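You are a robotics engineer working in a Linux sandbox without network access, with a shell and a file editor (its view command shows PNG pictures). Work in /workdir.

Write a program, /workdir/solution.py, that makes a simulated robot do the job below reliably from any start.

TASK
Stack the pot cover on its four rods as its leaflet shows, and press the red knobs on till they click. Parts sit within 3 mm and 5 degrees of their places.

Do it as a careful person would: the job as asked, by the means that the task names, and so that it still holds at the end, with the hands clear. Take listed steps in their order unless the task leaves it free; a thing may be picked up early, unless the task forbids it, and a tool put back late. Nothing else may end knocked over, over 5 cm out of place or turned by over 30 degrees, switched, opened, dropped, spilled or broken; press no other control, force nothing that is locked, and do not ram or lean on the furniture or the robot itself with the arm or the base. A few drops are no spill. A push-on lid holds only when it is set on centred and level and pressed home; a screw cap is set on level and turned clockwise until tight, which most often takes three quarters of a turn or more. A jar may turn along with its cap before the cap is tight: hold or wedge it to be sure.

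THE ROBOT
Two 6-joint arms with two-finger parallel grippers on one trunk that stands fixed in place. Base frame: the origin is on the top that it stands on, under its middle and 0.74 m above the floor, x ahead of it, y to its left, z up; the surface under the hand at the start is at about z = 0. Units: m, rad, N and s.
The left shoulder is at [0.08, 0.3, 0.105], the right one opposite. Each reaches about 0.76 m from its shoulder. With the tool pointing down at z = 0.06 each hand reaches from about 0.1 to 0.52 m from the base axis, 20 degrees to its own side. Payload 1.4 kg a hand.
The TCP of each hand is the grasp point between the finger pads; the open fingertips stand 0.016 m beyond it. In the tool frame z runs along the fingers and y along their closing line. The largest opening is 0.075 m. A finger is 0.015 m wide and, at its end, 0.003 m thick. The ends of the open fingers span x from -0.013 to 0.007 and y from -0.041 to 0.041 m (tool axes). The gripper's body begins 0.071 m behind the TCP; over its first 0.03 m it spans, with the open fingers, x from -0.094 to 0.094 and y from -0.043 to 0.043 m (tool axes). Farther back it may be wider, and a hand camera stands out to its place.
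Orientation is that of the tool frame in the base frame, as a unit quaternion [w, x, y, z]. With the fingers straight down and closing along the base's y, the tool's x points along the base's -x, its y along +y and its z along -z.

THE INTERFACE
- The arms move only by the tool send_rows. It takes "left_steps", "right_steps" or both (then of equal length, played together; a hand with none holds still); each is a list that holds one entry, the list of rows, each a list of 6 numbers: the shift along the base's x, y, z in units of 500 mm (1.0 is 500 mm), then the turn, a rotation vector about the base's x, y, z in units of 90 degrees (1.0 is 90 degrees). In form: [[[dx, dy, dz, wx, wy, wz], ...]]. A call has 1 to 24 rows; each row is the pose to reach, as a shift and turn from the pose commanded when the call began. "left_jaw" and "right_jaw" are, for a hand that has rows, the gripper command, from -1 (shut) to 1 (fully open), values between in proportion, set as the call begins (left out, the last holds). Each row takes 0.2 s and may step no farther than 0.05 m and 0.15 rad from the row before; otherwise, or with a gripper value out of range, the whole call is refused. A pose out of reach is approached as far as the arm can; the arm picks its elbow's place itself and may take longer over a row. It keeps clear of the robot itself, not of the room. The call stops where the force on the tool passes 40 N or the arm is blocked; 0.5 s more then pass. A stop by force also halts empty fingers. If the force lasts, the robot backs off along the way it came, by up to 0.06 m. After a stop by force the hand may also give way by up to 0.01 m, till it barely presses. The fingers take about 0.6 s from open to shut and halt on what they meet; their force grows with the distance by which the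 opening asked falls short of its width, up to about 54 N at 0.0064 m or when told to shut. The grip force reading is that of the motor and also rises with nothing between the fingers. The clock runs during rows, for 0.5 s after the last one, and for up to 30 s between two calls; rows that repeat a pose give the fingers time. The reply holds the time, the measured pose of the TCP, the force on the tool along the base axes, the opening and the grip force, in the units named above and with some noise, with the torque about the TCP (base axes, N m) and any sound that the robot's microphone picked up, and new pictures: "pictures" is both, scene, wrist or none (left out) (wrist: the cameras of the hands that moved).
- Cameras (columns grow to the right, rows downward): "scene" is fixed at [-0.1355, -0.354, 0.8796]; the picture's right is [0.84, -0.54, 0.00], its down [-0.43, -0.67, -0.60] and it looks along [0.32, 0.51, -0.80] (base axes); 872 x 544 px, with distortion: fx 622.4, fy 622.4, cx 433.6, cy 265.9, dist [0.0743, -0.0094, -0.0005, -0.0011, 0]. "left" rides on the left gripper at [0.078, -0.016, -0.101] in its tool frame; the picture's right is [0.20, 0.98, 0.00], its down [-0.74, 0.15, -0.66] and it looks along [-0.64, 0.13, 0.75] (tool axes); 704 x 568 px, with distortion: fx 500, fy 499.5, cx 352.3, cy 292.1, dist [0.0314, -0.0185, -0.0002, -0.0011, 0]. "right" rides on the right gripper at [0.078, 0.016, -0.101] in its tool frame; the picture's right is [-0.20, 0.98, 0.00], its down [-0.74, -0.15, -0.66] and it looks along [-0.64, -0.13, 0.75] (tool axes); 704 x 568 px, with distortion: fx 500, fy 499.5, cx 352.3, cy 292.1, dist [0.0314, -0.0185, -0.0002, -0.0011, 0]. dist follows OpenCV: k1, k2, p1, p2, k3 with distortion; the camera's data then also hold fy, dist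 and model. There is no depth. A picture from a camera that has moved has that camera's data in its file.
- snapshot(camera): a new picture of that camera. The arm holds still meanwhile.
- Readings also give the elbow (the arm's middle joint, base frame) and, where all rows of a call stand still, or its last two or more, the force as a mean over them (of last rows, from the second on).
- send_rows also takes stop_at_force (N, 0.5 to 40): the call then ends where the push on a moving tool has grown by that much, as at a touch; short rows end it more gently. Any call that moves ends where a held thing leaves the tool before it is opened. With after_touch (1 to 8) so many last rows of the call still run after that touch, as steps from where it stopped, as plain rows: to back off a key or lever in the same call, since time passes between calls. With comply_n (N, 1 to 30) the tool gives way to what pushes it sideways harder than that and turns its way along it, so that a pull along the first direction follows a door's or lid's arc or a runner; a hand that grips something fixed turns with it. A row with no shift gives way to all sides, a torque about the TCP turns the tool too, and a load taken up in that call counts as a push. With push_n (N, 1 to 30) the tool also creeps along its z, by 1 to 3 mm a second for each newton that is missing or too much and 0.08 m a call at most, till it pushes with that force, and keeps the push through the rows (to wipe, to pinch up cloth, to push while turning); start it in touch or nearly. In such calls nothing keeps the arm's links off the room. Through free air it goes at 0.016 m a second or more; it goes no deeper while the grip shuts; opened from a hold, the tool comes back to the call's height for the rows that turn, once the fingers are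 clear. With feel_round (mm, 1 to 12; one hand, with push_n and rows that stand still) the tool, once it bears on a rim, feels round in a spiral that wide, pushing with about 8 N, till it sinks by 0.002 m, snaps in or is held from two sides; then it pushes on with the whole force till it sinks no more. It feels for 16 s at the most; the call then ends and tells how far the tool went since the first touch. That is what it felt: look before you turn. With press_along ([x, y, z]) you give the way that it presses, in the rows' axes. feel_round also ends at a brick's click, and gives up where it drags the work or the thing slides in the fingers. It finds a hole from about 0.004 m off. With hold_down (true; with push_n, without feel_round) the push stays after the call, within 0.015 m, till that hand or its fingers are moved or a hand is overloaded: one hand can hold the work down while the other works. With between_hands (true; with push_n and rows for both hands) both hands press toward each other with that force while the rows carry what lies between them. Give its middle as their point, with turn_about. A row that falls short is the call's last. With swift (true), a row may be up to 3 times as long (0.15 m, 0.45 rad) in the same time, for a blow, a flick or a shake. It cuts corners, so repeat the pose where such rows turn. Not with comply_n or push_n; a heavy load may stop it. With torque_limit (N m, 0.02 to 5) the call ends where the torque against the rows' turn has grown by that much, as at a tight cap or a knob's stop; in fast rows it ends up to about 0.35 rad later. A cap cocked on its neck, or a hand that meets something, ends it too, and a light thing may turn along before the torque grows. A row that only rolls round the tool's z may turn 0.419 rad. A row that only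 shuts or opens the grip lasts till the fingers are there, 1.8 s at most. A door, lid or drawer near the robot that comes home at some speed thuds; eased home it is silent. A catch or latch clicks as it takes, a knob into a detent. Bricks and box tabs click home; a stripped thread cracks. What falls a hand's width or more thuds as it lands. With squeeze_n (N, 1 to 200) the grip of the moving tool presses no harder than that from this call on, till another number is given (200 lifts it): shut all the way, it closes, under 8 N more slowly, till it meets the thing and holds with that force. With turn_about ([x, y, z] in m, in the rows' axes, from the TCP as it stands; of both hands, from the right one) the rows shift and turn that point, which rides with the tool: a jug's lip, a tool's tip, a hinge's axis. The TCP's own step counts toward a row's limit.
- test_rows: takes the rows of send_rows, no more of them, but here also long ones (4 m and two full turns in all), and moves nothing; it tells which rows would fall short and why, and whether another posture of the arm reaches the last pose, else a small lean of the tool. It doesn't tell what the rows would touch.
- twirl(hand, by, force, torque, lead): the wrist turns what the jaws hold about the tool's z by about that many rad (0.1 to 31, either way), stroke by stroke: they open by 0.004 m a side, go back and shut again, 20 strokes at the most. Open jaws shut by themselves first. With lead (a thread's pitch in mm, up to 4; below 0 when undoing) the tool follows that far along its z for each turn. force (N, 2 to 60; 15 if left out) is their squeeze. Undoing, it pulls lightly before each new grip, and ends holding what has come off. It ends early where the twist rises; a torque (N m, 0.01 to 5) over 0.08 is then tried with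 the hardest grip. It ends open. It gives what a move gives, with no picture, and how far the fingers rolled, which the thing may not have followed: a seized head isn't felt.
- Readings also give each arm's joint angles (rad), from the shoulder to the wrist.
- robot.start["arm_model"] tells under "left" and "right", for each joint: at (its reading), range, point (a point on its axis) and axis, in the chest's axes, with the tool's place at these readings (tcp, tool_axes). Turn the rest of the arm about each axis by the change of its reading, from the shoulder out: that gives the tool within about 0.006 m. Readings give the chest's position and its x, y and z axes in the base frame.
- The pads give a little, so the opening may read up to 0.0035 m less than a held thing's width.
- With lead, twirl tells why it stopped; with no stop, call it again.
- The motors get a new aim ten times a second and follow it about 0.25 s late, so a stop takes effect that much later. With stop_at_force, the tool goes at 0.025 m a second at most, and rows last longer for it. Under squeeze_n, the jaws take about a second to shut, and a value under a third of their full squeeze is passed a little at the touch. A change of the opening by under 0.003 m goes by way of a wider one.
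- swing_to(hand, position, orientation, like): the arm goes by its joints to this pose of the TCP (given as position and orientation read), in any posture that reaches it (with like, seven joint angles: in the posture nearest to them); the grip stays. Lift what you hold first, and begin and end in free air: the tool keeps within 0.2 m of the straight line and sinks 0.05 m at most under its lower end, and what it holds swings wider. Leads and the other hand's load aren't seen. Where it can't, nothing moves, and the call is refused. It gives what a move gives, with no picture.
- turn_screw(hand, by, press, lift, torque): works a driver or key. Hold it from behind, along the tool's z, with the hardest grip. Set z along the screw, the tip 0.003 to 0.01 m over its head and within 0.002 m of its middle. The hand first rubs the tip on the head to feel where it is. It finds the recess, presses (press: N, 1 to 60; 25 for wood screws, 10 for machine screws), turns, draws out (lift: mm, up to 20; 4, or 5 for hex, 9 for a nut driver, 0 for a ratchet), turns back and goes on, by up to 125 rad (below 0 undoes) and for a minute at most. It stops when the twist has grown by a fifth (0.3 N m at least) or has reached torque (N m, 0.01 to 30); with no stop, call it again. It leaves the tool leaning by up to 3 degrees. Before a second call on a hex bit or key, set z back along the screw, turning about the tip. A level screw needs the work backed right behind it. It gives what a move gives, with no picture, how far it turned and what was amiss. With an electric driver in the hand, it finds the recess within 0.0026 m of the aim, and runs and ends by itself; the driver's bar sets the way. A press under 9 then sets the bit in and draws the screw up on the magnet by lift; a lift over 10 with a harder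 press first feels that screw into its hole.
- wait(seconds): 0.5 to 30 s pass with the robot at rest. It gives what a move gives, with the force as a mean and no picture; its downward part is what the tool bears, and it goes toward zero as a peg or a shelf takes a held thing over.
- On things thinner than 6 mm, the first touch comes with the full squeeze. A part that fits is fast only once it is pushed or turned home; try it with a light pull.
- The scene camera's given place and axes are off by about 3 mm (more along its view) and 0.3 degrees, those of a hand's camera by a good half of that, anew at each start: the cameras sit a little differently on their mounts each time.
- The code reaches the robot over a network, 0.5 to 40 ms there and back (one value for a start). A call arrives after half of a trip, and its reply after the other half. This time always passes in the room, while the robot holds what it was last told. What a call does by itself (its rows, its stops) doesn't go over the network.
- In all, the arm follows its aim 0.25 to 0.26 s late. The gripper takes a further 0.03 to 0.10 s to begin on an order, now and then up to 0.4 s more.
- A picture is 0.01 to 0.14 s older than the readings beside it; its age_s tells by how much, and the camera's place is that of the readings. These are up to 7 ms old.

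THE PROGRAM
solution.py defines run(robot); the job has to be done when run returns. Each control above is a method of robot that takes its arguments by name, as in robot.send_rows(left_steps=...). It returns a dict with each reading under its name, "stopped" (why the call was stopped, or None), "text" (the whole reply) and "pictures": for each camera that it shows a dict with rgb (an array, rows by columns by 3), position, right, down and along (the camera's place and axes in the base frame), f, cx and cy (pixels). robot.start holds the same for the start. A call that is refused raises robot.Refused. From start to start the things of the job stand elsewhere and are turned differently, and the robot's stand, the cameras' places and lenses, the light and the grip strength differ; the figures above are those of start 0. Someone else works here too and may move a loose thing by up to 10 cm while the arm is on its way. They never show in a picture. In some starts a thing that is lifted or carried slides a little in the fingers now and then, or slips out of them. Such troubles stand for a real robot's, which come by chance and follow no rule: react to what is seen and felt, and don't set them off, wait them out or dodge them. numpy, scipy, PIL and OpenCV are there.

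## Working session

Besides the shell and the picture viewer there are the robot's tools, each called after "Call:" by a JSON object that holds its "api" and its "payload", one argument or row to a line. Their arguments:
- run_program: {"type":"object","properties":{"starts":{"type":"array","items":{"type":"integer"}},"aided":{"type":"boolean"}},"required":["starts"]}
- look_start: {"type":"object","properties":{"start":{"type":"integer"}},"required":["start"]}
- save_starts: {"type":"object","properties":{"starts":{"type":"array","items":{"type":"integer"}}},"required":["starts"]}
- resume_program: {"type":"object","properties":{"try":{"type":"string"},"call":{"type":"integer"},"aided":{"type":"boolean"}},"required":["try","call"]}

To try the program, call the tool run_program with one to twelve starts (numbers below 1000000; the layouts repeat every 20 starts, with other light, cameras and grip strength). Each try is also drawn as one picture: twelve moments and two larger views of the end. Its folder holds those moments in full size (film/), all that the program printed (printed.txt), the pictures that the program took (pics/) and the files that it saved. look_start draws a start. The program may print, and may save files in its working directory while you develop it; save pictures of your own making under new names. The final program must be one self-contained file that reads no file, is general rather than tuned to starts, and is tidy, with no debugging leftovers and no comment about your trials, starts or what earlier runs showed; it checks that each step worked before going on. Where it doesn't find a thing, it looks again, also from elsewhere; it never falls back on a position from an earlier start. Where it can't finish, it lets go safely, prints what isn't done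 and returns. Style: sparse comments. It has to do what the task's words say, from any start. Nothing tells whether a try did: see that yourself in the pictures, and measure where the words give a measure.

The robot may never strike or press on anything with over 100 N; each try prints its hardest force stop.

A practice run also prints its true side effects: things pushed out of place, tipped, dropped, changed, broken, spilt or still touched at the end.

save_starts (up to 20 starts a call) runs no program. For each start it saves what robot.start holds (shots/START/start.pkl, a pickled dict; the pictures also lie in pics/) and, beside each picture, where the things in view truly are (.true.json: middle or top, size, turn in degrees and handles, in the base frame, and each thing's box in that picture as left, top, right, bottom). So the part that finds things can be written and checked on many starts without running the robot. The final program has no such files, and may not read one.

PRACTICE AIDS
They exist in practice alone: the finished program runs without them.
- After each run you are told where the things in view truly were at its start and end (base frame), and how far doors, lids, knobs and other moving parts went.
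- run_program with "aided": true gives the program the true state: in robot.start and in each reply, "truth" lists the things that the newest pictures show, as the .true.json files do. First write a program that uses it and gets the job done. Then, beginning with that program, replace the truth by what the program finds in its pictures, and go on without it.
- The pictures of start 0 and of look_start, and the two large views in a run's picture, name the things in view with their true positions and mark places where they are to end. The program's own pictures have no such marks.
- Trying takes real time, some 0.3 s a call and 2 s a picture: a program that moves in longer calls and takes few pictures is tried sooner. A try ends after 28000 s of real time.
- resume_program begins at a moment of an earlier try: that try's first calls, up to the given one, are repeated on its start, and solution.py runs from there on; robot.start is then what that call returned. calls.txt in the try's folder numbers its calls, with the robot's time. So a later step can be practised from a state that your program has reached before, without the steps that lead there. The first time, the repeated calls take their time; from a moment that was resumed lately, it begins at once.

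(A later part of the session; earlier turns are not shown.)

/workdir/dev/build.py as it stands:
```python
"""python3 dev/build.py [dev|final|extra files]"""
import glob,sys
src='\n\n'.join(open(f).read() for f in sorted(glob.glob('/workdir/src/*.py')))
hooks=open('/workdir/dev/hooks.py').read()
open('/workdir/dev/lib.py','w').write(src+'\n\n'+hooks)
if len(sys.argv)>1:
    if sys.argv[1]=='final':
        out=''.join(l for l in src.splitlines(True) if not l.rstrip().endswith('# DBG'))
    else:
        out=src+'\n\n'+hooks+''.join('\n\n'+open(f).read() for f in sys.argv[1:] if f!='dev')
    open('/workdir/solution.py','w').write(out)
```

Call:
{"api": "run_program", "payload": {
  "starts": [200,201,202,203,204,205,206,207,208,209,210,211],
  "aided": false
}}

```text
start 200: the program ran to its end; ended at 501 s after 263 calls; force stops 0; side effects: none; picture: runs/016_start200/film.png
truly, at the start (base frame, m): yellow slat middle [0.337, 0.317, 0.027], turned -137.0 degrees; yellow slat middle [0.434, -0.162, 0.027], turned -10.0 degrees; blue slat middle [0.44, 0.449, 0.027], turned -175.0 degrees; blue slat middle [0.156, -0.073, 0.023], turned -162.0 degrees; white slat middle [0.142, 0.444, 0.014], turned -75.0 degrees; white slat middle [0.228, -0.197, 0.027], turned 179.0 degrees; post knob middle [0.343, 0.528, 0.026], turned 127.0 degrees; post knob middle [0.204, 0.092, 0.026], turned 9.0 degrees; post knob middle [0.133, 0.003, 0.012], turned 141.0 degrees; post knob middle [0.445, -0.09, 0.026], turned -92.0 degrees; slat board middle [0.36, 0.15, 0.01], turned -90.0 degrees; pot cover floor middle [0.315, 0.15, 0.071], turned -90.0 degrees; pot cover leaflet middle [0.632, 0.117, 0.133], turned -90.0 degrees
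truly, at the end (base frame, m): yellow slat middle [0.378, 0.15, 0.043], turned 90.0 degrees; yellow slat middle [0.252, 0.149, 0.043], turned 90.0 degrees; blue slat middle [0.315, 0.086, 0.073], turned 180.0 degrees; blue slat middle [0.314, 0.214, 0.073], turned 0.0 degrees; white slat middle [0.38, 0.151, 0.103], turned 90.0 degrees; white slat middle [0.251, 0.149, 0.103], turned 90.0 degrees; post knob middle [0.251, 0.086, 0.132], turned 6.0 degrees; post knob middle [0.379, 0.214, 0.132], turned -97.0 degrees; post knob middle [0.251, 0.214, 0.132], turned -11.0 degrees; post knob middle [0.379, 0.086, 0.132], turned -141.0 degrees; pot cover floor middle [0.315, 0.15, 0.071], turned -90.0 degrees; slat board middle [0.36, 0.15, 0.01], turned -90.0 degrees
The pot cover is stacked.

start 201: the program ran to its end; ended at 448 s after 232 calls; force stops 0; side effects: none; picture: runs/016_start201/film.png
truly, at the start (base frame, m): yellow slat middle [0.181, 0.12, 0.015], turned -91.0 degrees; yellow slat middle [0.413, -0.538, 0.026], turned 86.0 degrees; blue slat middle [0.432, 0.234, 0.027], turned 90.0 degrees; blue slat middle [0.395, -0.31, 0.027], turned 0.0 degrees; white slat middle [0.269, 0.034, 0.027], turned 85.0 degrees; white slat middle [0.395, -0.375, 0.027], turned 0.0 degrees; post knob middle [0.449, 0.076, 0.026], turned 81.0 degrees; post knob middle [0.207, -0.166, 0.026], turned -95.0 degrees; post knob middle [0.207, -0.32, 0.026], turned 104.0 degrees; post knob middle [0.258, -0.364, 0.026], turned 97.0 degrees; slat board middle [0.36, -0.15, 0.01], turned -90.0 degrees; pot cover floor middle [0.315, -0.15, 0.071], turned -90.0 degrees; pot cover leaflet middle [0.643, -0.091, 0.133], turned -93.0 degrees
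truly, at the end (base frame, m): yellow slat middle [0.379, -0.15, 0.043], turned -90.0 degrees; yellow slat middle [0.251, -0.15, 0.043], turned -90.0 degrees; blue slat middle [0.315, -0.086, 0.073], turned 180.0 degrees; blue slat middle [0.314, -0.214, 0.073], turned 0.0 degrees; white slat middle [0.252, -0.149, 0.103], turned 90.0 degrees; white slat middle [0.38, -0.149, 0.103], turned 90.0 degrees; post knob middle [0.379, -0.086, 0.132], turned 116.0 degrees; post knob middle [0.379, -0.214, 0.132], turned 0.0 degrees; post knob middle [0.251, -0.214, 0.132], turned 50.0 degrees; post knob middle [0.251, -0.086, 0.132], turned -134.0 degrees; pot cover floor middle [0.315, -0.15, 0.071], turned -90.0 degrees; slat board middle [0.36, -0.15, 0.01], turned -90.0 degrees
The pot cover is stacked.

start 202: the program ran to its end; ended at 456 s after 235 calls; force stops 0; side effects: none; picture: runs/016_start202/film.png
truly, at the start (base frame, m): yellow slat middle [0.477, 0.127, 0.027], turned 89.0 degrees; yellow slat middle [0.395, -0.14, 0.027], turned 0.0 degrees; blue slat middle [0.179, 0.18, 0.015], turned -93.0 degrees; blue slat middle [0.236, -0.025, 0.027], turned -124.0 degrees; white slat middle [0.395, 0.31, 0.027], turned 0.0 degrees; white slat middle [0.395, -0.075, 0.027], turned 0.0 degrees; post knob middle [0.426, 0.146, 0.026], turned -53.0 degrees; post knob middle [0.156, 0.347, 0.014], turned -112.0 degrees; post knob middle [0.241, -0.201, 0.026], turned 105.0 degrees; post knob middle [0.393, -0.22, 0.026], turned 89.0 degrees; slat board middle [0.36, 0.15, 0.01], turned -90.0 degrees; pot cover floor middle [0.315, 0.15, 0.071], turned -90.0 degrees; pot cover leaflet middle [0.65, 0.085, 0.133], turned -90.0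 degrees
truly, at the end (base frame, m): yellow slat middle [0.25, 0.149, 0.043], turned 90.0 degrees; yellow slat middle [0.378, 0.15, 0.043], turned -90.0 degrees; blue slat middle [0.314, 0.087, 0.073], turned 0.0 degrees; blue slat middle [0.316, 0.214, 0.073], turned 0.0 degrees; white slat middle [0.251, 0.15, 0.103], turned -90.0 degrees; white slat middle [0.379, 0.15, 0.103], turned -90.0 degrees; post knob middle [0.251, 0.086, 0.132], turned -141.0 degrees; post knob middle [0.379, 0.214, 0.132], turned -81.0 degrees; post knob middle [0.379, 0.086, 0.132], turned 91.0 degrees; post knob middle [0.251, 0.214, 0.132], turned 153.0 degrees; pot cover floor middle [0.315, 0.15, 0.071], turned -90.0 degrees; slat board middle [0.36, 0.15, 0.01], turned -90.0 degrees
The pot cover is stacked.

start 203: the program ran to its end; ended at 452 s after 239 calls; force stops 0; side effects: none; picture: runs/016_start203/film.png
truly, at the start (base frame, m): yellow slat middle [0.395, 0.075, 0.027], turned 0.0 degrees; yellow slat middle [0.395, -0.44, 0.027], turned 0.0 degrees; blue slat middle [0.417, 0.193, 0.027], turned -180.0 degrees; blue slat middle [0.357, -0.536, 0.026], turned 149.0 degrees; white slat middle [0.395, 0.01, 0.027], turned 0.0 degrees; white slat middle [0.432, -0.291, 0.027], turned -25.0 degrees; post knob middle [0.157, 0.026, 0.014], turned -116.0 degrees; post knob middle [0.344, 0.126, 0.026], turned -157.0 degrees; post knob middle [0.177, -0.432, 0.014], turned 171.0 degrees; post knob middle [0.407, -0.391, 0.026], turned -124.0 degrees; pot cover floor middle [0.315, -0.15, 0.071], turned -90.0 degrees; slat board middle [0.36, -0.15, 0.01], turned -90.0 degrees
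truly, at the end (base frame, m): yellow slat middle [0.379, -0.15, 0.043], turned 90.0 degrees; yellow slat middle [0.25, -0.15, 0.043], turned 90.0 degrees; blue slat middle [0.315, -0.086, 0.073], turned 180.0 degrees; blue slat middle [0.315, -0.215, 0.073], turned 180.0 degrees; white slat middle [0.25, -0.15, 0.103], turned 90.0 degrees; white slat middle [0.378, -0.15, 0.103], turned 90.0 degrees; post knob middle [0.379, -0.086, 0.132], turned -121.0 degrees; post knob middle [0.379, -0.214, 0.132], turned -138.0 degrees; post knob middle [0.251, -0.214, 0.132], turned -162.0 degrees; post knob middle [0.251, -0.086, 0.132], turned -15.0 degrees; pot cover floor middle [0.315, -0.15, 0.071], turned -90.0 degrees; slat board middle [0.36, -0.15, 0.01], turned -90.0 degrees
Trouble: the blue slat is not where it was seen.
The pot cover is stacked.

start 204: the program ran to its end; ended at 722 s after 344 calls; force stops 0; side effects: none; picture: runs/016_start204/film.png
truly, at the start (base frame, m): yellow slat middle [0.395, 0.175, 0.027], turned 0.0 degrees; yellow slat middle [0.417, -0.442, 0.024], turned 170.0 degrees; blue slat middle [0.401, 0.087, 0.027], turned 21.0 degrees; white slat middle [0.401, 0.326, 0.027], turned -146.0 degrees; white slat middle [0.317, -0.202, 0.027], turned 5.0 degrees; post knob middle [0.165, 0.116, 0.014], turned -67.0 degrees; post knob middle [0.155, 0.298, 0.013], turned 155.0 degrees; post knob middle [0.183, -0.203, 0.014], turned -47.0 degrees; post knob middle [0.461, -0.138, 0.026], turned 179.0 degrees; slat board middle [0.36, -0.05, 0.01], turned -90.0 degrees; pot cover floor middle [0.315, -0.05, 0.071], turned -90.0 degrees; pot cover leaflet middle [0.638, -0.07, 0.133], turned -89.0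 degrees
truly, at the end (base frame, m): yellow slat middle [0.38, -0.049, 0.043], turned -90.0 degrees; yellow slat middle [0.251, -0.051, 0.043], turned -90.0 degrees; blue slat middle [0.315, 0.014, 0.073], turned 0.0 degrees; blue slat middle [0.315, -0.114, 0.073], turned 0.0 degrees; white slat middle [0.379, -0.049, 0.103], turned 90.0 degrees; white slat middle [0.251, -0.05, 0.103], turned 90.0 degrees; post knob middle [0.251, 0.014, 0.132], turned -148.0 degrees; post knob middle [0.379, 0.014, 0.132], turned -41.0 degrees; post knob middle [0.379, -0.114, 0.132], turned 24.0 degrees; post knob middle [0.251, -0.114, 0.132], turned -115.0 degrees; pot cover floor middle [0.315, -0.05, 0.071], turned -90.0 degrees
Trouble: the yellow slat has left the fingers.
Trouble: the yellow slat has left the fingers.
Trouble: no yellow slat was found.
Trouble: no yellow slat was found.
Trouble: the fingers met something on their way to the knob.
The pot cover is stacked.

start 205: the program ran to its end; ended at 559 s after 297 calls; force stops 0; side effects: none; picture: runs/016_start205/film.png
truly, at the start (base frame, m): yellow slat middle [0.395, 0.125, 0.027], turned 0.0 degrees; yellow slat middle [0.312, -0.213, 0.027], turned 0.0 degrees; blue slat middle [0.444, 0.244, 0.027], turned -28.0 degrees; blue slat middle [0.167, -0.328, 0.02], turned 102.0 degrees; white slat middle [0.156, 0.074, 0.014], turned 93.0 degrees; white slat middle [0.451, -0.444, 0.027], turned -151.0 degrees; post knob middle [0.482, -0.052, 0.026], turned -154.0 degrees; post knob middle [0.134, 0.184, 0.013], turned 121.0 degrees; post knob middle [0.491, -0.168, 0.026], turned -133.0 degrees; post knob middle [0.319, -0.451, 0.026], turned 130.0 degrees; slat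 board middle [0.36, -0.1, 0.01], turned -90.0 degrees; pot cover floor middle [0.315, -0.1, 0.071], turned -90.0 degrees; pot cover leaflet middle [0.644, -0.107, 0.133], turned -89.0 degrees
truly, at the end (base frame, m): yellow slat middle [0.379, -0.099, 0.043], turned -90.0 degrees; yellow slat middle [0.251, -0.099, 0.043], turned 90.0 degrees; blue slat middle [0.316, -0.036, 0.073], turned 0.0 degrees; blue slat middle [0.315, -0.163, 0.073], turned -180.0 degrees; white slat middle [0.38, -0.099, 0.103], turned 90.0 degrees; white slat middle [0.252, -0.1, 0.103], turned -90.0 degrees; post knob middle [0.379, -0.036, 0.132], turned -147.0 degrees; post knob middle [0.379, -0.164, 0.132], turned -125.0 degrees; post knob middle [0.251, -0.164, 0.132], turned -124.0 degrees; post knob middle [0.251, -0.036, 0.132], turned -110.0 degrees; pot cover floor middle [0.315, -0.1, 0.071], turned -90.0 degrees; slat board middle [0.36, -0.1, 0.01], turned -90.0 degrees
Trouble: no clear way for the left arm.
Trouble: the yellow slat is no longer where it was seen.
Trouble: the yellow slat is not where it was seen.
Trouble: the blue slat is not where it was seen.
Trouble: the fingers met something on their way to the blue slat.
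The pot cover is stacked.

start 206: the program ran to its end; ended at 545 s after 277 calls; force stops 0; side effects: none; picture: runs/016_start206/film.png
truly, at the start (base frame, m): yellow slat middle [0.154, 0.172, 0.014], turned -104.0 degrees; yellow slat middle [0.41, -0.366, 0.027], turned -127.0 degrees; blue slat middle [0.386, 0.116, 0.027], turned 6.0 degrees; blue slat middle [0.168, -0.456, 0.022], turned -119.0 degrees; white slat middle [0.327, -0.009, 0.027], turned -27.0 degrees; white slat middle [0.256, -0.306, 0.027], turned -8.0 degrees; post knob middle [0.203, -0.208, 0.026], turned 36.0 degrees; post knob middle [0.326, 0.227, 0.026], turned -34.0 degrees; post knob middle [0.203, -0.057, 0.026], turned -174.0 degrees; post knob middle [0.331, -0.528, 0.026], turned 104.0 degrees; slat board middle [0.36, -0.15, 0.01], turned -90.0 degrees; pot cover floor middle [0.315, -0.15, 0.071], turned -90.0 degrees; pot cover leaflet middle [0.653, -0.15, 0.133], turned -89.0 degrees
truly, at the end (base frame, m): yellow slat middle [0.379, -0.151, 0.043], turned -90.0 degrees; yellow slat middle [0.251, -0.151, 0.043], turned -90.0 degrees; blue slat middle [0.315, -0.086, 0.073], turned 0.0 degrees; blue slat middle [0.315, -0.215, 0.073], turned 0.0 degrees; white slat middle [0.251, -0.151, 0.103], turned 90.0 degrees; white slat middle [0.379, -0.151, 0.103], turned -90.0 degrees; post knob middle [0.251, -0.215, 0.132], turned -5.0 degrees; post knob middle [0.379, -0.086, 0.132], turned -22.0 degrees; post knob middle [0.379, -0.214, 0.132], turned -34.0 degrees; post knob middle [0.251, -0.087, 0.132], turned -128.0 degrees; pot cover floor middle [0.315, -0.151, 0.071], turned -90.0 degrees; slat board middle [0.36, -0.15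, 0.01], turned -90.0 degrees
Trouble: the fingers met something on their way to the knob.
The pot cover is stacked.

start 207: the program ran to its end; ended at 466 s after 247 calls; force stops 0; side effects: none; picture: runs/016_start207/film.png
truly, at the start (base frame, m): yellow slat middle [0.212, 0.394, 0.027], turned -11.0 degrees; yellow slat middle [0.374, -0.104, 0.027], turned 7.0 degrees; blue slat middle [0.244, 0.531, 0.027], turned -69.0 degrees; blue slat middle [0.167, 0.132, 0.022], turned 120.0 degrees; white slat middle [0.418, 0.39, 0.027], turned 179.0 degrees; white slat middle [0.445, -0.016, 0.027], turned 12.0 degrees; post knob middle [0.169, 0.511, 0.014], turned 116.0 degrees; post knob middle [0.45, 0.18, 0.026], turned -76.0 degrees; post knob middle [0.209, -0.011, 0.026], turned -154.0 degrees; post knob middle [0.186, 0.287, 0.014], turned 46.0 degrees; slat board middle [0.36, 0.25, 0.01], turned -90.0 degrees; pot cover floor middle [0.315, 0.25, 0.071], turned -90.0 degrees; pot cover leaflet middle [0.642, 0.27, 0.133], turned -91.0 degrees
truly, at the end (base frame, m): yellow slat middle [0.378, 0.251, 0.043], turned -90.0 degrees; yellow slat middle [0.251, 0.25, 0.043], turned -90.0 degrees; blue slat middle [0.315, 0.314, 0.073], turned 180.0 degrees; blue slat middle [0.315, 0.187, 0.073], turned -180.0 degrees; white slat middle [0.251, 0.25, 0.103], turned 90.0 degrees; white slat middle [0.378, 0.249, 0.103], turned -90.0 degrees; post knob middle [0.251, 0.186, 0.132], turned 11.0 degrees; post knob middle [0.251, 0.314, 0.132], turned -95.0 degrees; post knob middle [0.379, 0.314, 0.132], turned -92.0 degrees; post knob middle [0.379, 0.186, 0.132], turned -16.0 degrees; pot cover floor middle [0.315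, 0.25, 0.071], turned -90.0 degrees; slat board middle [0.36, 0.25, 0.01], turned -90.0 degrees
The pot cover is stacked.

start 208: the program ran to its end; ended at 501 s after 276 calls; force stops 0; side effects: none; picture: runs/016_start208/film.png
truly, at the start (base frame, m): yellow slat middle [0.201, 0.069, 0.027], turned -84.0 degrees; yellow slat middle [0.449, -0.493, 0.027], turned 138.0 degrees; blue slat middle [0.455, 0.197, 0.027], turned -44.0 degrees; blue slat middle [0.395, -0.31, 0.027], turned 0.0 degrees; white slat middle [0.456, -0.1, 0.027], turned -107.0 degrees; white slat middle [0.395, -0.375, 0.027], turned 0.0 degrees; post knob middle [0.303, 0.091, 0.026], turned 10.0 degrees; post knob middle [0.402, -0.261, 0.026], turned -157.0 degrees; post knob middle [0.201, -0.338, 0.026], turned -133.0 degrees; post knob middle [0.252, -0.347, 0.026], turned 104.0 degrees; slat board middle [0.36, -0.15, 0.01], turned -90.0 degrees; pot cover floor middle [0.315, -0.15, 0.071], turned -90.0 degrees; pot cover leaflet middle [0.636, -0.123, 0.133], turned -89.0 degrees
truly, at the end (base frame, m): yellow slat middle [0.252, -0.15, 0.043], turned -90.0 degrees; yellow slat middle [0.379, -0.15, 0.043], turned -90.0 degrees; blue slat middle [0.316, -0.086, 0.073], turned 0.0 degrees; blue slat middle [0.316, -0.214, 0.073], turned 0.0 degrees; white slat middle [0.379, -0.15, 0.103], turned -90.0 degrees; white slat middle [0.252, -0.15, 0.103], turned 90.0 degrees; post knob middle [0.251, -0.086, 0.132], turned 33.0 degrees; post knob middle [0.251, -0.214, 0.132], turned -153.0 degrees; post knob middle [0.379, -0.214, 0.132], turned 180.0 degrees; post knob middle [0.379, -0.086, 0.132], turned 69.0 degrees; pot cover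 floor middle [0.315, -0.15, 0.071], turned -90.0 degrees; slat board middle [0.36, -0.15, 0.01], turned -90.0 degrees
Trouble: the knob has left the fingers.
The pot cover is stacked.

start 209: the program ran to its end; ended at 458 s after 242 calls; force stops 0; side effects: none; picture: runs/016_start209/film.png
truly, at the start (base frame, m): yellow slat middle [0.373, 0.081, 0.027], turned -85.0 degrees; yellow slat middle [0.395, -0.39, 0.027], turned 0.0 degrees; blue slat middle [0.305, 0.27, 0.027], turned -81.0 degrees; blue slat middle [0.464, -0.279, 0.027], turned -91.0 degrees; white slat middle [0.458, -0.03, 0.027], turned -76.0 degrees; white slat middle [0.42, -0.486, 0.026], turned -140.0 degrees; post knob middle [0.445, 0.155, 0.026], turned 129.0 degrees; post knob middle [0.481, 0.229, 0.026], turned 71.0 degrees; post knob middle [0.209, -0.421, 0.026], turned -47.0 degrees; post knob middle [0.273, -0.3, 0.026], turned -85.0 degrees; slat board middle [0.36, -0.1, 0.01], turned -90.0 degrees; pot cover floor middle [0.315, -0.1, 0.071], turned -90.0 degrees; pot cover leaflet middle [0.654, -0.088, 0.133], turned -90.0 degrees
truly, at the end (base frame, m): yellow slat middle [0.38, -0.1, 0.043], turned -90.0 degrees; yellow slat middle [0.252, -0.101, 0.043], turned 90.0 degrees; blue slat middle [0.315, -0.036, 0.073], turned 0.0 degrees; blue slat middle [0.315, -0.165, 0.073], turned 180.0 degrees; white slat middle [0.38, -0.1, 0.103], turned -90.0 degrees; white slat middle [0.252, -0.1, 0.103], turned -90.0 degrees; post knob middle [0.379, -0.036, 0.132], turned 83.0 degrees; post knob middle [0.379, -0.164, 0.132], turned 44.0 degrees; post knob middle [0.251, -0.164, 0.132], turned 106.0 degrees; post knob middle [0.251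, -0.036, 0.132], turned 22.0 degrees; pot cover floor middle [0.315, -0.1, 0.071], turned -90.0 degrees; slat board middle [0.36, -0.1, 0.01], turned -90.0 degrees
The pot cover is stacked.

start 210: the program ran to its end; ended at 745 s after 358 calls; force stops 0; side effects: none; picture: runs/016_start210/film.png
truly, at the start (base frame, m): yellow slat middle [0.395, 0.075, 0.027], turned 0.0 degrees; yellow slat middle [0.409, -0.48, 0.027], turned 65.0 degrees; blue slat middle [0.328, 0.165, 0.027], turned -25.0 degrees; blue slat middle [0.463, -0.197, 0.027], turned -97.0 degrees; white slat middle [0.346, -0.022, 0.027], turned 164.0 degrees; white slat middle [0.141, -0.373, 0.014], turned -108.0 degrees; post knob middle [0.216, 0.152, 0.026], turned 148.0 degrees; post knob middle [0.203, -0.067, 0.026], turned 82.0 degrees; post knob middle [0.141, -0.032, 0.013], turned 121.0 degrees; post knob middle [0.139, -0.207, 0.013], turned 36.0 degrees; slat board middle [0.36, -0.15, 0.01], turned -90.0 degrees; pot cover floor middle [0.315, -0.15, 0.071], turned -90.0 degrees; pot cover leaflet middle [0.636, -0.152, 0.133], turned -90.0 degrees
truly, at the end (base frame, m): yellow slat middle [0.379, -0.151, 0.043], turned 90.0 degrees; yellow slat middle [0.251, -0.15, 0.043], turned -90.0 degrees; blue slat middle [0.316, -0.086, 0.073], turned 0.0 degrees; blue slat middle [0.314, -0.215, 0.073], turned 180.0 degrees; white slat middle [0.252, -0.15, 0.103], turned 90.0 degrees; white slat middle [0.38, -0.151, 0.103], turned 90.0 degrees; post knob middle [0.251, -0.086, 0.132], turned 165.0 degrees; post knob middle [0.379, -0.214, 0.132], turned -152.0 degrees; post knob middle [0.251, -0.214, 0.132], turned 105.0 degrees; post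 knob middle [0.379, -0.086, 0.132], turned -77.0 degrees; pot cover floor middle [0.315, -0.15, 0.071], turned -90.0 degrees; slat board middle [0.36, -0.15, 0.01], turned -90.0 degrees
Trouble: the white slat is no longer where it was seen.
Trouble: the white slat is not where it was seen.
Trouble: no white slat was found.
Trouble: no white slat was found.
Trouble: no white slat was found.
Trouble: the fingers met something on their way to the white slat.
The pot cover is stacked.

start 211: the program ran to its end; ended at 461 s after 244 calls; force stops 0; side effects: none; picture: runs/016_start211/film.png
truly, at the start (base frame, m): yellow slat middle [0.414, 0.225, 0.027], turned -167.0 degrees; yellow slat middle [0.202, -0.155, 0.027], turned -23.0 degrees; blue slat middle [0.303, 0.404, 0.027], turned 86.0 degrees; blue slat middle [0.485, -0.078, 0.027], turned -79.0 degrees; white slat middle [0.47, 0.405, 0.027], turned -135.0 degrees; white slat middle [0.315, -0.301, 0.027], turned 9.0 degrees; post knob middle [0.249, 0.388, 0.026], turned -132.0 degrees; post knob middle [0.455, 0.136, 0.026], turned -56.0 degrees; post knob middle [0.176, 0.155, 0.014], turned -58.0 degrees; post knob middle [0.171, -0.088, 0.013], turned 102.0 degrees; slat board middle [0.36, 0.05, 0.01], turned -90.0 degrees; pot cover floor middle [0.315, 0.05, 0.071], turned -90.0 degrees; pot cover leaflet middle [0.639, 0.047, 0.133], turned -90.0 degrees
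truly, at the end (base frame, m): yellow slat middle [0.251, 0.049, 0.043], turned 90.0 degrees; yellow slat middle [0.378, 0.049, 0.043], turned -90.0 degrees; blue slat middle [0.315, 0.115, 0.073], turned 0.0 degrees; blue slat middle [0.315, -0.014, 0.073], turned 180.0 degrees; white slat middle [0.378, 0.049, 0.103], turned 90.0 degrees; white slat middle [0.251, 0.049, 0.103], turned 90.0 degrees; post knob middle [0.251, -0.014, 0.132], turned 150.0 degrees; post knob middle [0.251, 0.114, 0.132], turned -117.0 degrees; post knob middle [0.379, 0.114, 0.132], turned -100.0 degrees; post knob middle [0.379, -0.014, 0.132], turned -105.0 degrees; pot cover floor middle [0.315, 0.05, 0.071], turned -90.0 degrees
The pot cover is stacked.
```

```bash
cd /workdir && ls runs/016_start210 && ls runs/016_start210/pics | wc -l && ls runs/016_start210/pics | grep png | tr '\n' ' ' | cut -c1-3000; head -5 runs/016_start210/calls.txt | cut -c1-300
```

```text
calls.txt
film
film.png
pics
printed.txt
solution.py
224
000_left.png 000_right.png 000_scene.png 001_scene.png 004_scene.png 007_left.png 011_left.png 015_left.png 018_left.png 022_right.png 026_right.png 029_right.png 033_right.png 036_right.png 039_right.png 042_right.png 045_right.png 048_right.png 050_right.png 059_right.png 062_right.png 064_right.png 071_right.png 074_right.png 076_right.png 083_right.png 086_right.png 088_right.png 094_right.png 096_right.png 099_right.png 107_right.png 109_right.png 111_right.png 118_right.png 121_left.png 124_left.png 130_left.png 133_left.png 135_left.png 143_left.png 146_left.png 148_left.png 155_left.png 157_left.png 159_left.png 168_left.png 171_scene.png 173_right.png 178_left.png 182_right.png 184_right.png 187_right.png 189_scene.png 191_right.png 196_left.png 198_left.png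 200_left.png 202_scene.png 204_left.png 206_left.png 208_left.png 212_right.png 214_scene.png 216_left.png 219_right.png 222_right.png 224_right.png 226_scene.png 228_right.png 231_left.png 235_right.png 238_right.png 246_right.png 249_right.png 255_right.png 261_right.png 264_right.png 271_right.png 273_right.png 275_right.png 281_right.png 284_right.png 286_right.png 292_right.png 294_right.png 296_right.png 301_right.png 303_right.png 306_right.png 313_right.png 315_right.png 317_right.png 322_right.png 326_right.png 328_right.png 335_right.png 342_right.png 344_right.png 350_right.png 352_right.png 354_right.png 360_right.png 364_left.png 366_left.png 372_left.png 380_right.png 382_right.png 389_right.png 391_right.png 393_right.png 400_right.png 
1 0.1 s snapshot
2 2.2 s send_rows
3 4.4 s send_rows
4 4.4 s snapshot
5 14.7 s send_rows
```

View /workdir/runs/016_start210/film.png

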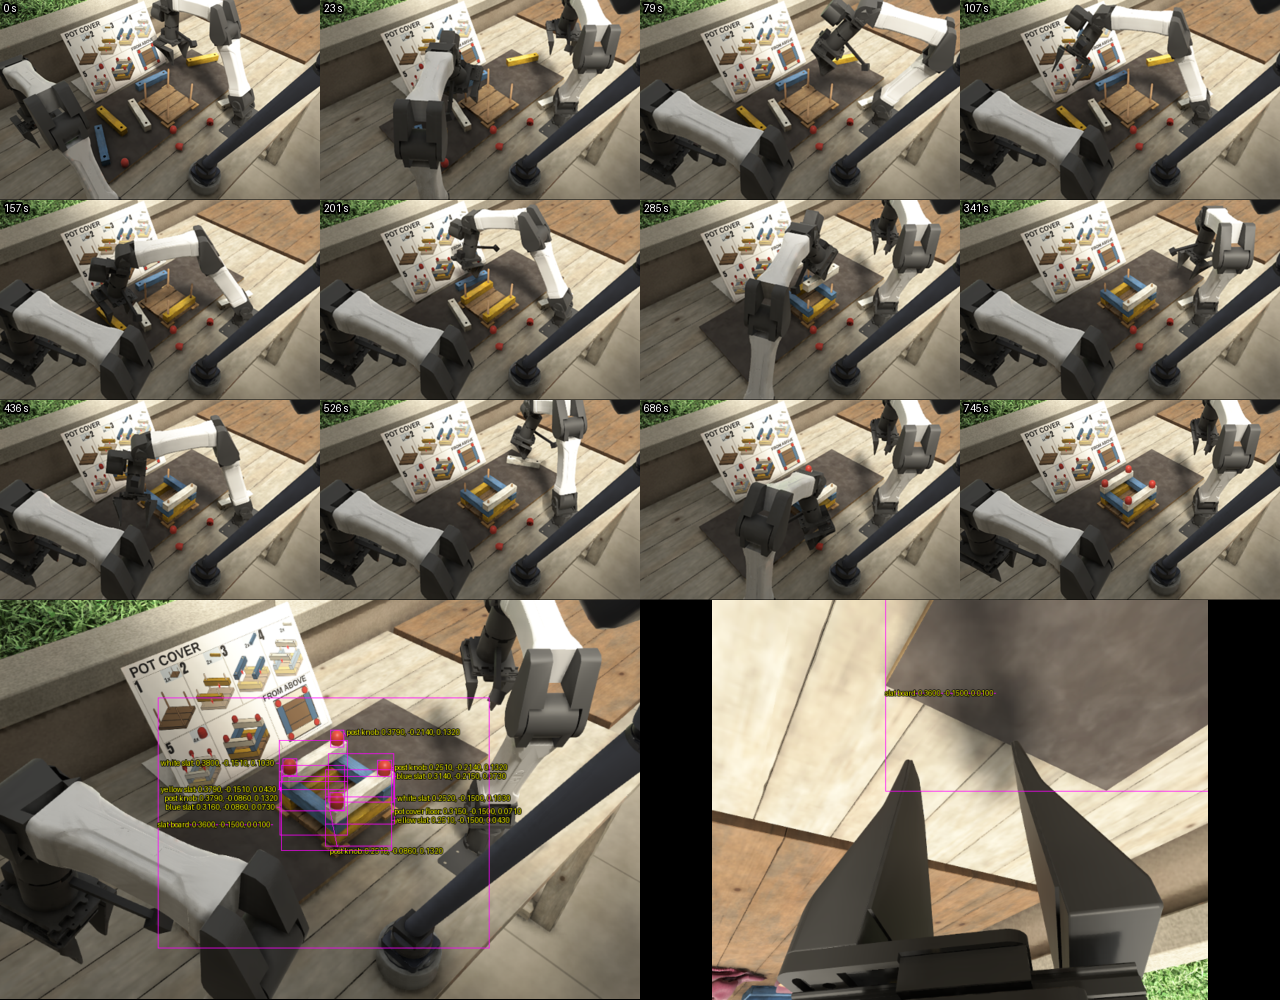

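```bash
cd /workdir && cat > dev/mont.py <<'E'
import sys,glob,cv2,numpy as np
run=sys.argv[1]; lo,hi=map(int,sys.argv[2].split('-')); cols=int(sys.argv[3]); sc=float(sys.argv[4])
ims=[]
for f in sorted(glob.glob(f'/workdir/runs/{run}/pics/*.png')):
    n=f.split('/')[-1]
    if lo<=int(n[:3])<=hi:
        im=cv2.imread(f); im=cv2.resize(im,(int(704*sc),int(568*sc)),interpolation=cv2.INTER_AREA)
        cv2.putText(im,n[:-4],(3,14),0,0.5,(0,255,0),1); ims.append(im)
while len(ims)%cols: ims.append(ims[0]*0)
cv2.imwrite('/tmp/m.png',np.vstack([np.hstack(ims[i:i+cols]) for i in range(0,len(ims),cols)]))
E
python3 dev/mont.py 016_start210 171-264 6 0.42
```

```text
(no output)
```

View /tmp/m.png

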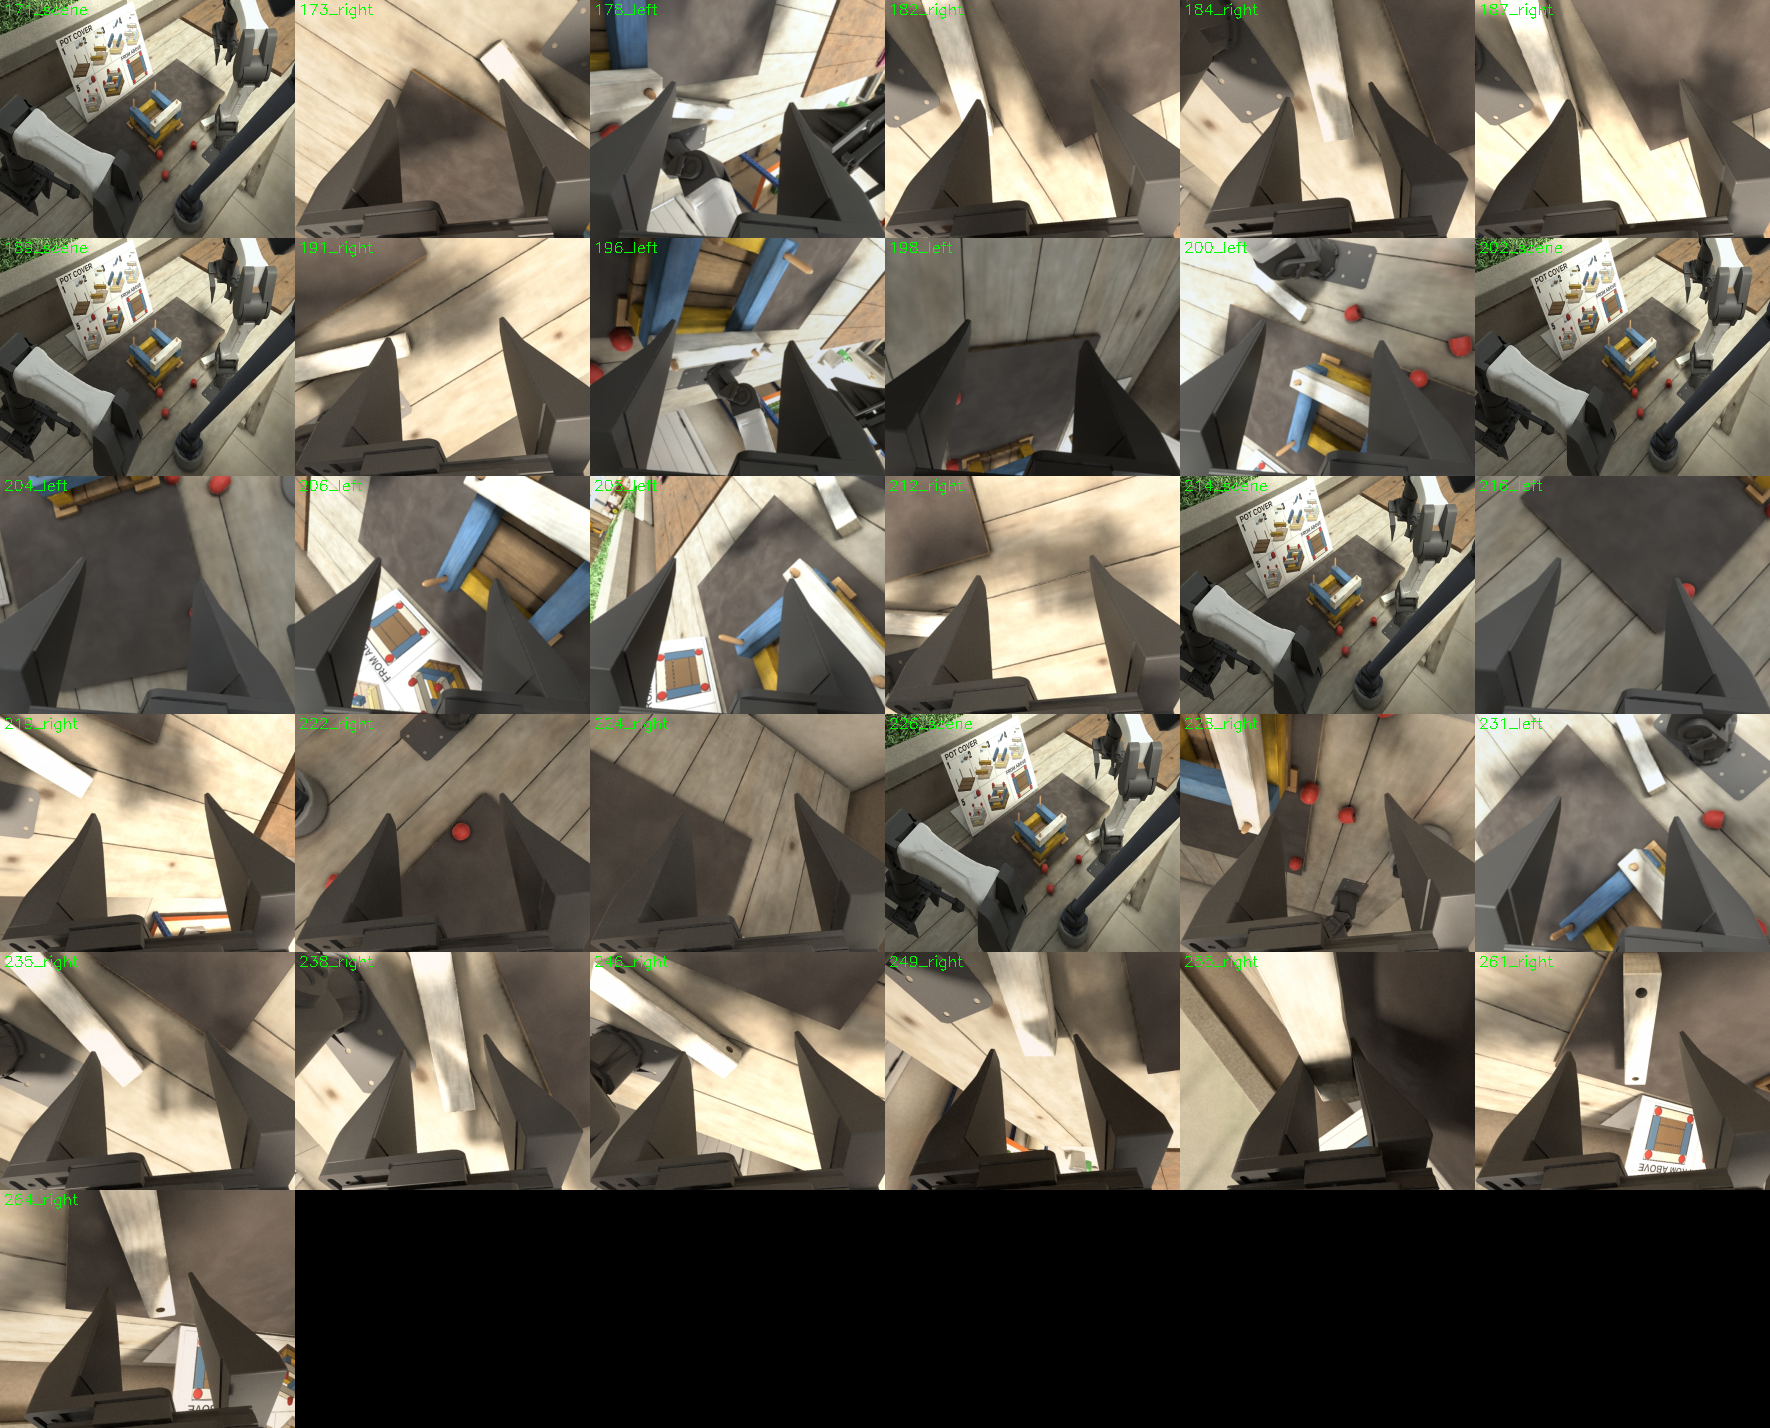

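```bash
cd /workdir && python3 dev/mont.py 016_start204 36-160 7 0.36
```

```text
(no output)
```

View /tmp/m.png

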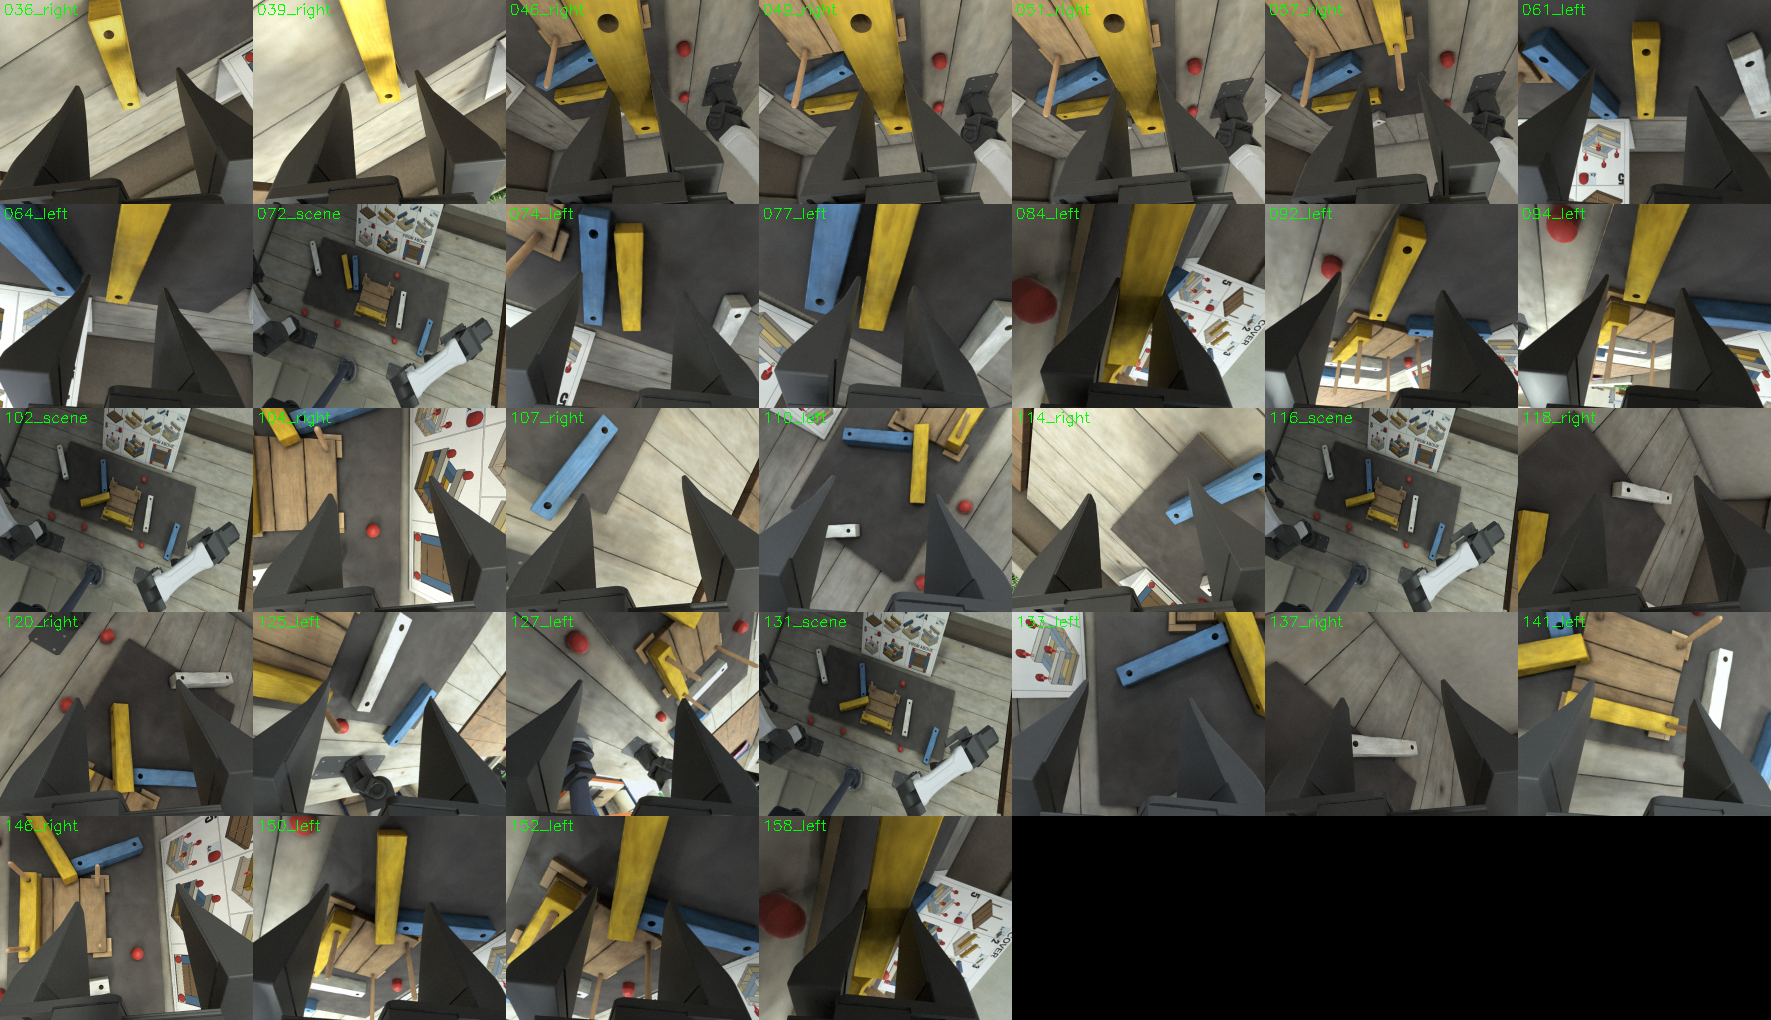

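```bash
cd /workdir && python3 dev/build.py dev && cat dev/tdet.py dev/tmiss.py dev/d.py | head -150; ls dev
```

```text
"""Detection on recorded views against the truth."""
from d import *
import time
def true_parts(truth,W,off):
    out=[]
    for t in truth:
        k='red' if t['name']=='post knob' else t['name'].split()[0]
        if k not in LAYERS: continue
        T=shift(np.array(t['centre'])+off)@about(Z,t['yaw']*DEG)
        p=Part(k,T);p.t=t['tilt'];out.append(p)
    return out
def judge(v,W,tp,tag,skip=None):
    t0=time.time();parts=find_parts(v,W);dt=time.time()-t0
    out=[];used=set();n=[0,0,0,0]
    for p in parts:
        d,i=min([(apart(p.pose,t.pose),i) for i,t in enumerate(tp) if t.kind==p.kind]+[(9,0)])
        if d>0.03: out.append(f'FALSE {brief(p)} {np.round(p.info,2)}');n[1]+=1;continue
        used.add(i);n[0]+=1
        if d>0.004/min(p.sharpness,1) or (abs(p.tilt()/DEG-tp[i].t)>8 and (p.sharpness>1.2 or not p.is_knob)): out.append(f"OFF {brief(p)} d={mm(p.pose[:3,3]-tp[i].pose[:3,3])} true tilt {tp[i].t} {np.round(p.info,2)}");n[2]+=1
    for i,t in enumerate(tp):
        if i in used or t.pose[2,3]>.04: continue
        sh=v.shows(carry(t.pose,t.skin),W.screens(W.loose)+[o.box().corners() for o in tp if o is not t]).mean()
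        if sh>.85: out.append(f'MISS {t.kind} {mm(t.pose[:3,3])} tilt {t.t} share {sh:.2f} px {v.scale(t.pose[:3,3])/1000:.1f}');n[3]+=1
    for o in out: print(tag,o)
    return np.r_[n,dt],parts
def floor_off(st,log,W):
    for r in [st]+[l[2] for l in log]:
        for t in r.get('truth') or []:
            if t['name']=='pot cover floor': return np.r_[W.floor[:2,3]-t['centre'][:2],0]
class R: pass
def scene(s):
    r=R();r.start=st=pickle.load(open(f'/workdir/shots/{s}/start.pkl','rb'))
    tr=json.load(open(f'/workdir/shots/{s}/pics/000_scene.true.json'))['things']
    W=World();A=[Arm(r,n,W) for n in('left','right')]
    v=View(st['pictures']['scene'],None,SCENE_DOUBT,A[0].solids()+A[1].solids());v.ev,F=find_floor(v);W.floor=F
    locate_camera(v,F,10*v.cov);balance(v,W)
    return v,W,true_parts(tr,W,floor_off({'truth':tr},[],W))
if __name__=='__main__':
  for run in sys.argv[1:]:
    tot=0
    if run=='shots':
        for s in range(20): tot=tot+judge(*scene(s),s)[0]
    else:
        st,log,views=load(run)
        for i,d in enumerate(views):
            v,W=mkview(log,d)
            if d['held'] or not v.truth: continue
            tot=tot+judge(v,W,true_parts(v.truth,W,floor_off(st,log,W)),f'{run}/{i}')[0]
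    print(run,'found,false,off,miss,time',tot)
"""tmiss.py run views kind: shows every slat candidate that was fitted."""
from d import *
st,log,views=load(sys.argv[1]);ims=[];kind=sys.argv[3]
for i in eval(sys.argv[2]):
    v,W=mkview(log,views[i]);W.loose=[];im=img(v,i);P=[];old=lib.grounded
    def g(view,world,part):
        raw=part.pose.copy();P.append((part,raw));return old(view,world,part)
    lib.grounded=g;found=find_parts(v,W,[kind]);lib.grounded=old
    if kind!='red': print(i,'guesses',[mm(g[:3,3]) for g in slat_guesses(v,W,kind)])
    for p,raw in P:
        if p.kind==kind: print('  ',p in found,brief(p),np.round(p.info,2),mm(raw[:3,3]));draw(im,v,Part(kind,raw),(0,255,0) if p in found else (255,0,0))
    ims.append(im)
montage(ims,3,'/tmp/m.png',.8)
"""Dataset helpers."""
from u import *
from lib import *
import lib
def load(run):
    d=glob.glob(f'/workdir/runs/{run}*')[0]
    st,log,views=pickle.load(open(d+'/log.pkl','rb'))
    for cam in ('left','right','scene'):
        F=sorted(glob.glob(f'{d}/pics/*_{cam}.png'))[1:];P=[l[2]['pictures'][cam] for l in log if cam in l[2]['pictures']]
        for f,p in zip(F,P):
            if 'rgb' not in p: p['rgb']=cv2.imread(f)[...,::-1].copy()
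    return st,log,views
def mkview(log,v):
    reply=log[v['call']-1][2]
    view=View(reply['pictures'][v['cam']],v['pose'],v['cov'],list(v['robot']));view.truth=reply.get('truth')
    W=World();W.floor=v['floor'];W.loose=[Part(k,p) for k,p in v['loose']];W.stacked=[Part(k,p) for k,p in v['stacked']]
    balance(view,W)
    return view,W
def draw(im,v,part,c=(0,255,0),solids=()):
    e,_=edges_in_view(v,part.outline,part.pose,solids)
    for u in v.project(e[:,:3]): cv2.circle(im,tuple((u*4).round().astype(int)),4,c,-1,cv2.LINE_AA,2)
def img(v,label=None):
    im=v.image.astype(np.uint8).copy()
    if label is not None: cv2.putText(im,str(label),(8,30),0,1,(255,0,255),2)
    return im
if __name__=='__main__':
    st,log,views=load(sys.argv[1]);ims=[]
    for i in eval(sys.argv[2]):
        v,W=mkview(log,views[i]);im=img(v,i)
        if views[i]['held']: v.robot.pop();draw(im,v,Part(views[i]['held'][0],v.pose@inv(views[i]['mount'])@views[i]['held'][1]))
        ims.append(im)
    montage(ims,int(sys.argv[3]),'/tmp/m.png',float(sys.argv[4]))
build.py
d.py
e2.py
ed.py
hooks.py
kin0.py
lib.py
mock.py
mont.py
par.sh
rec.py
t1.py
t10.py
t2.py
t3.pkl
t3.py
t4.py
t5.py
t6.py
t7.py
t8.py
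t9.py
tb.py
tcal.py
tcham.py
tdet.py
tfl.py
theld.py
thold.py
thold2.py
tin.py
tlie.py
tmap.py
tmiss.py
tplan.py
tplay.py
tseat.py
tself.py
tself2.py
tslide.py
tthread.py
twall.py
twhite.py
tz.py
u.py
```

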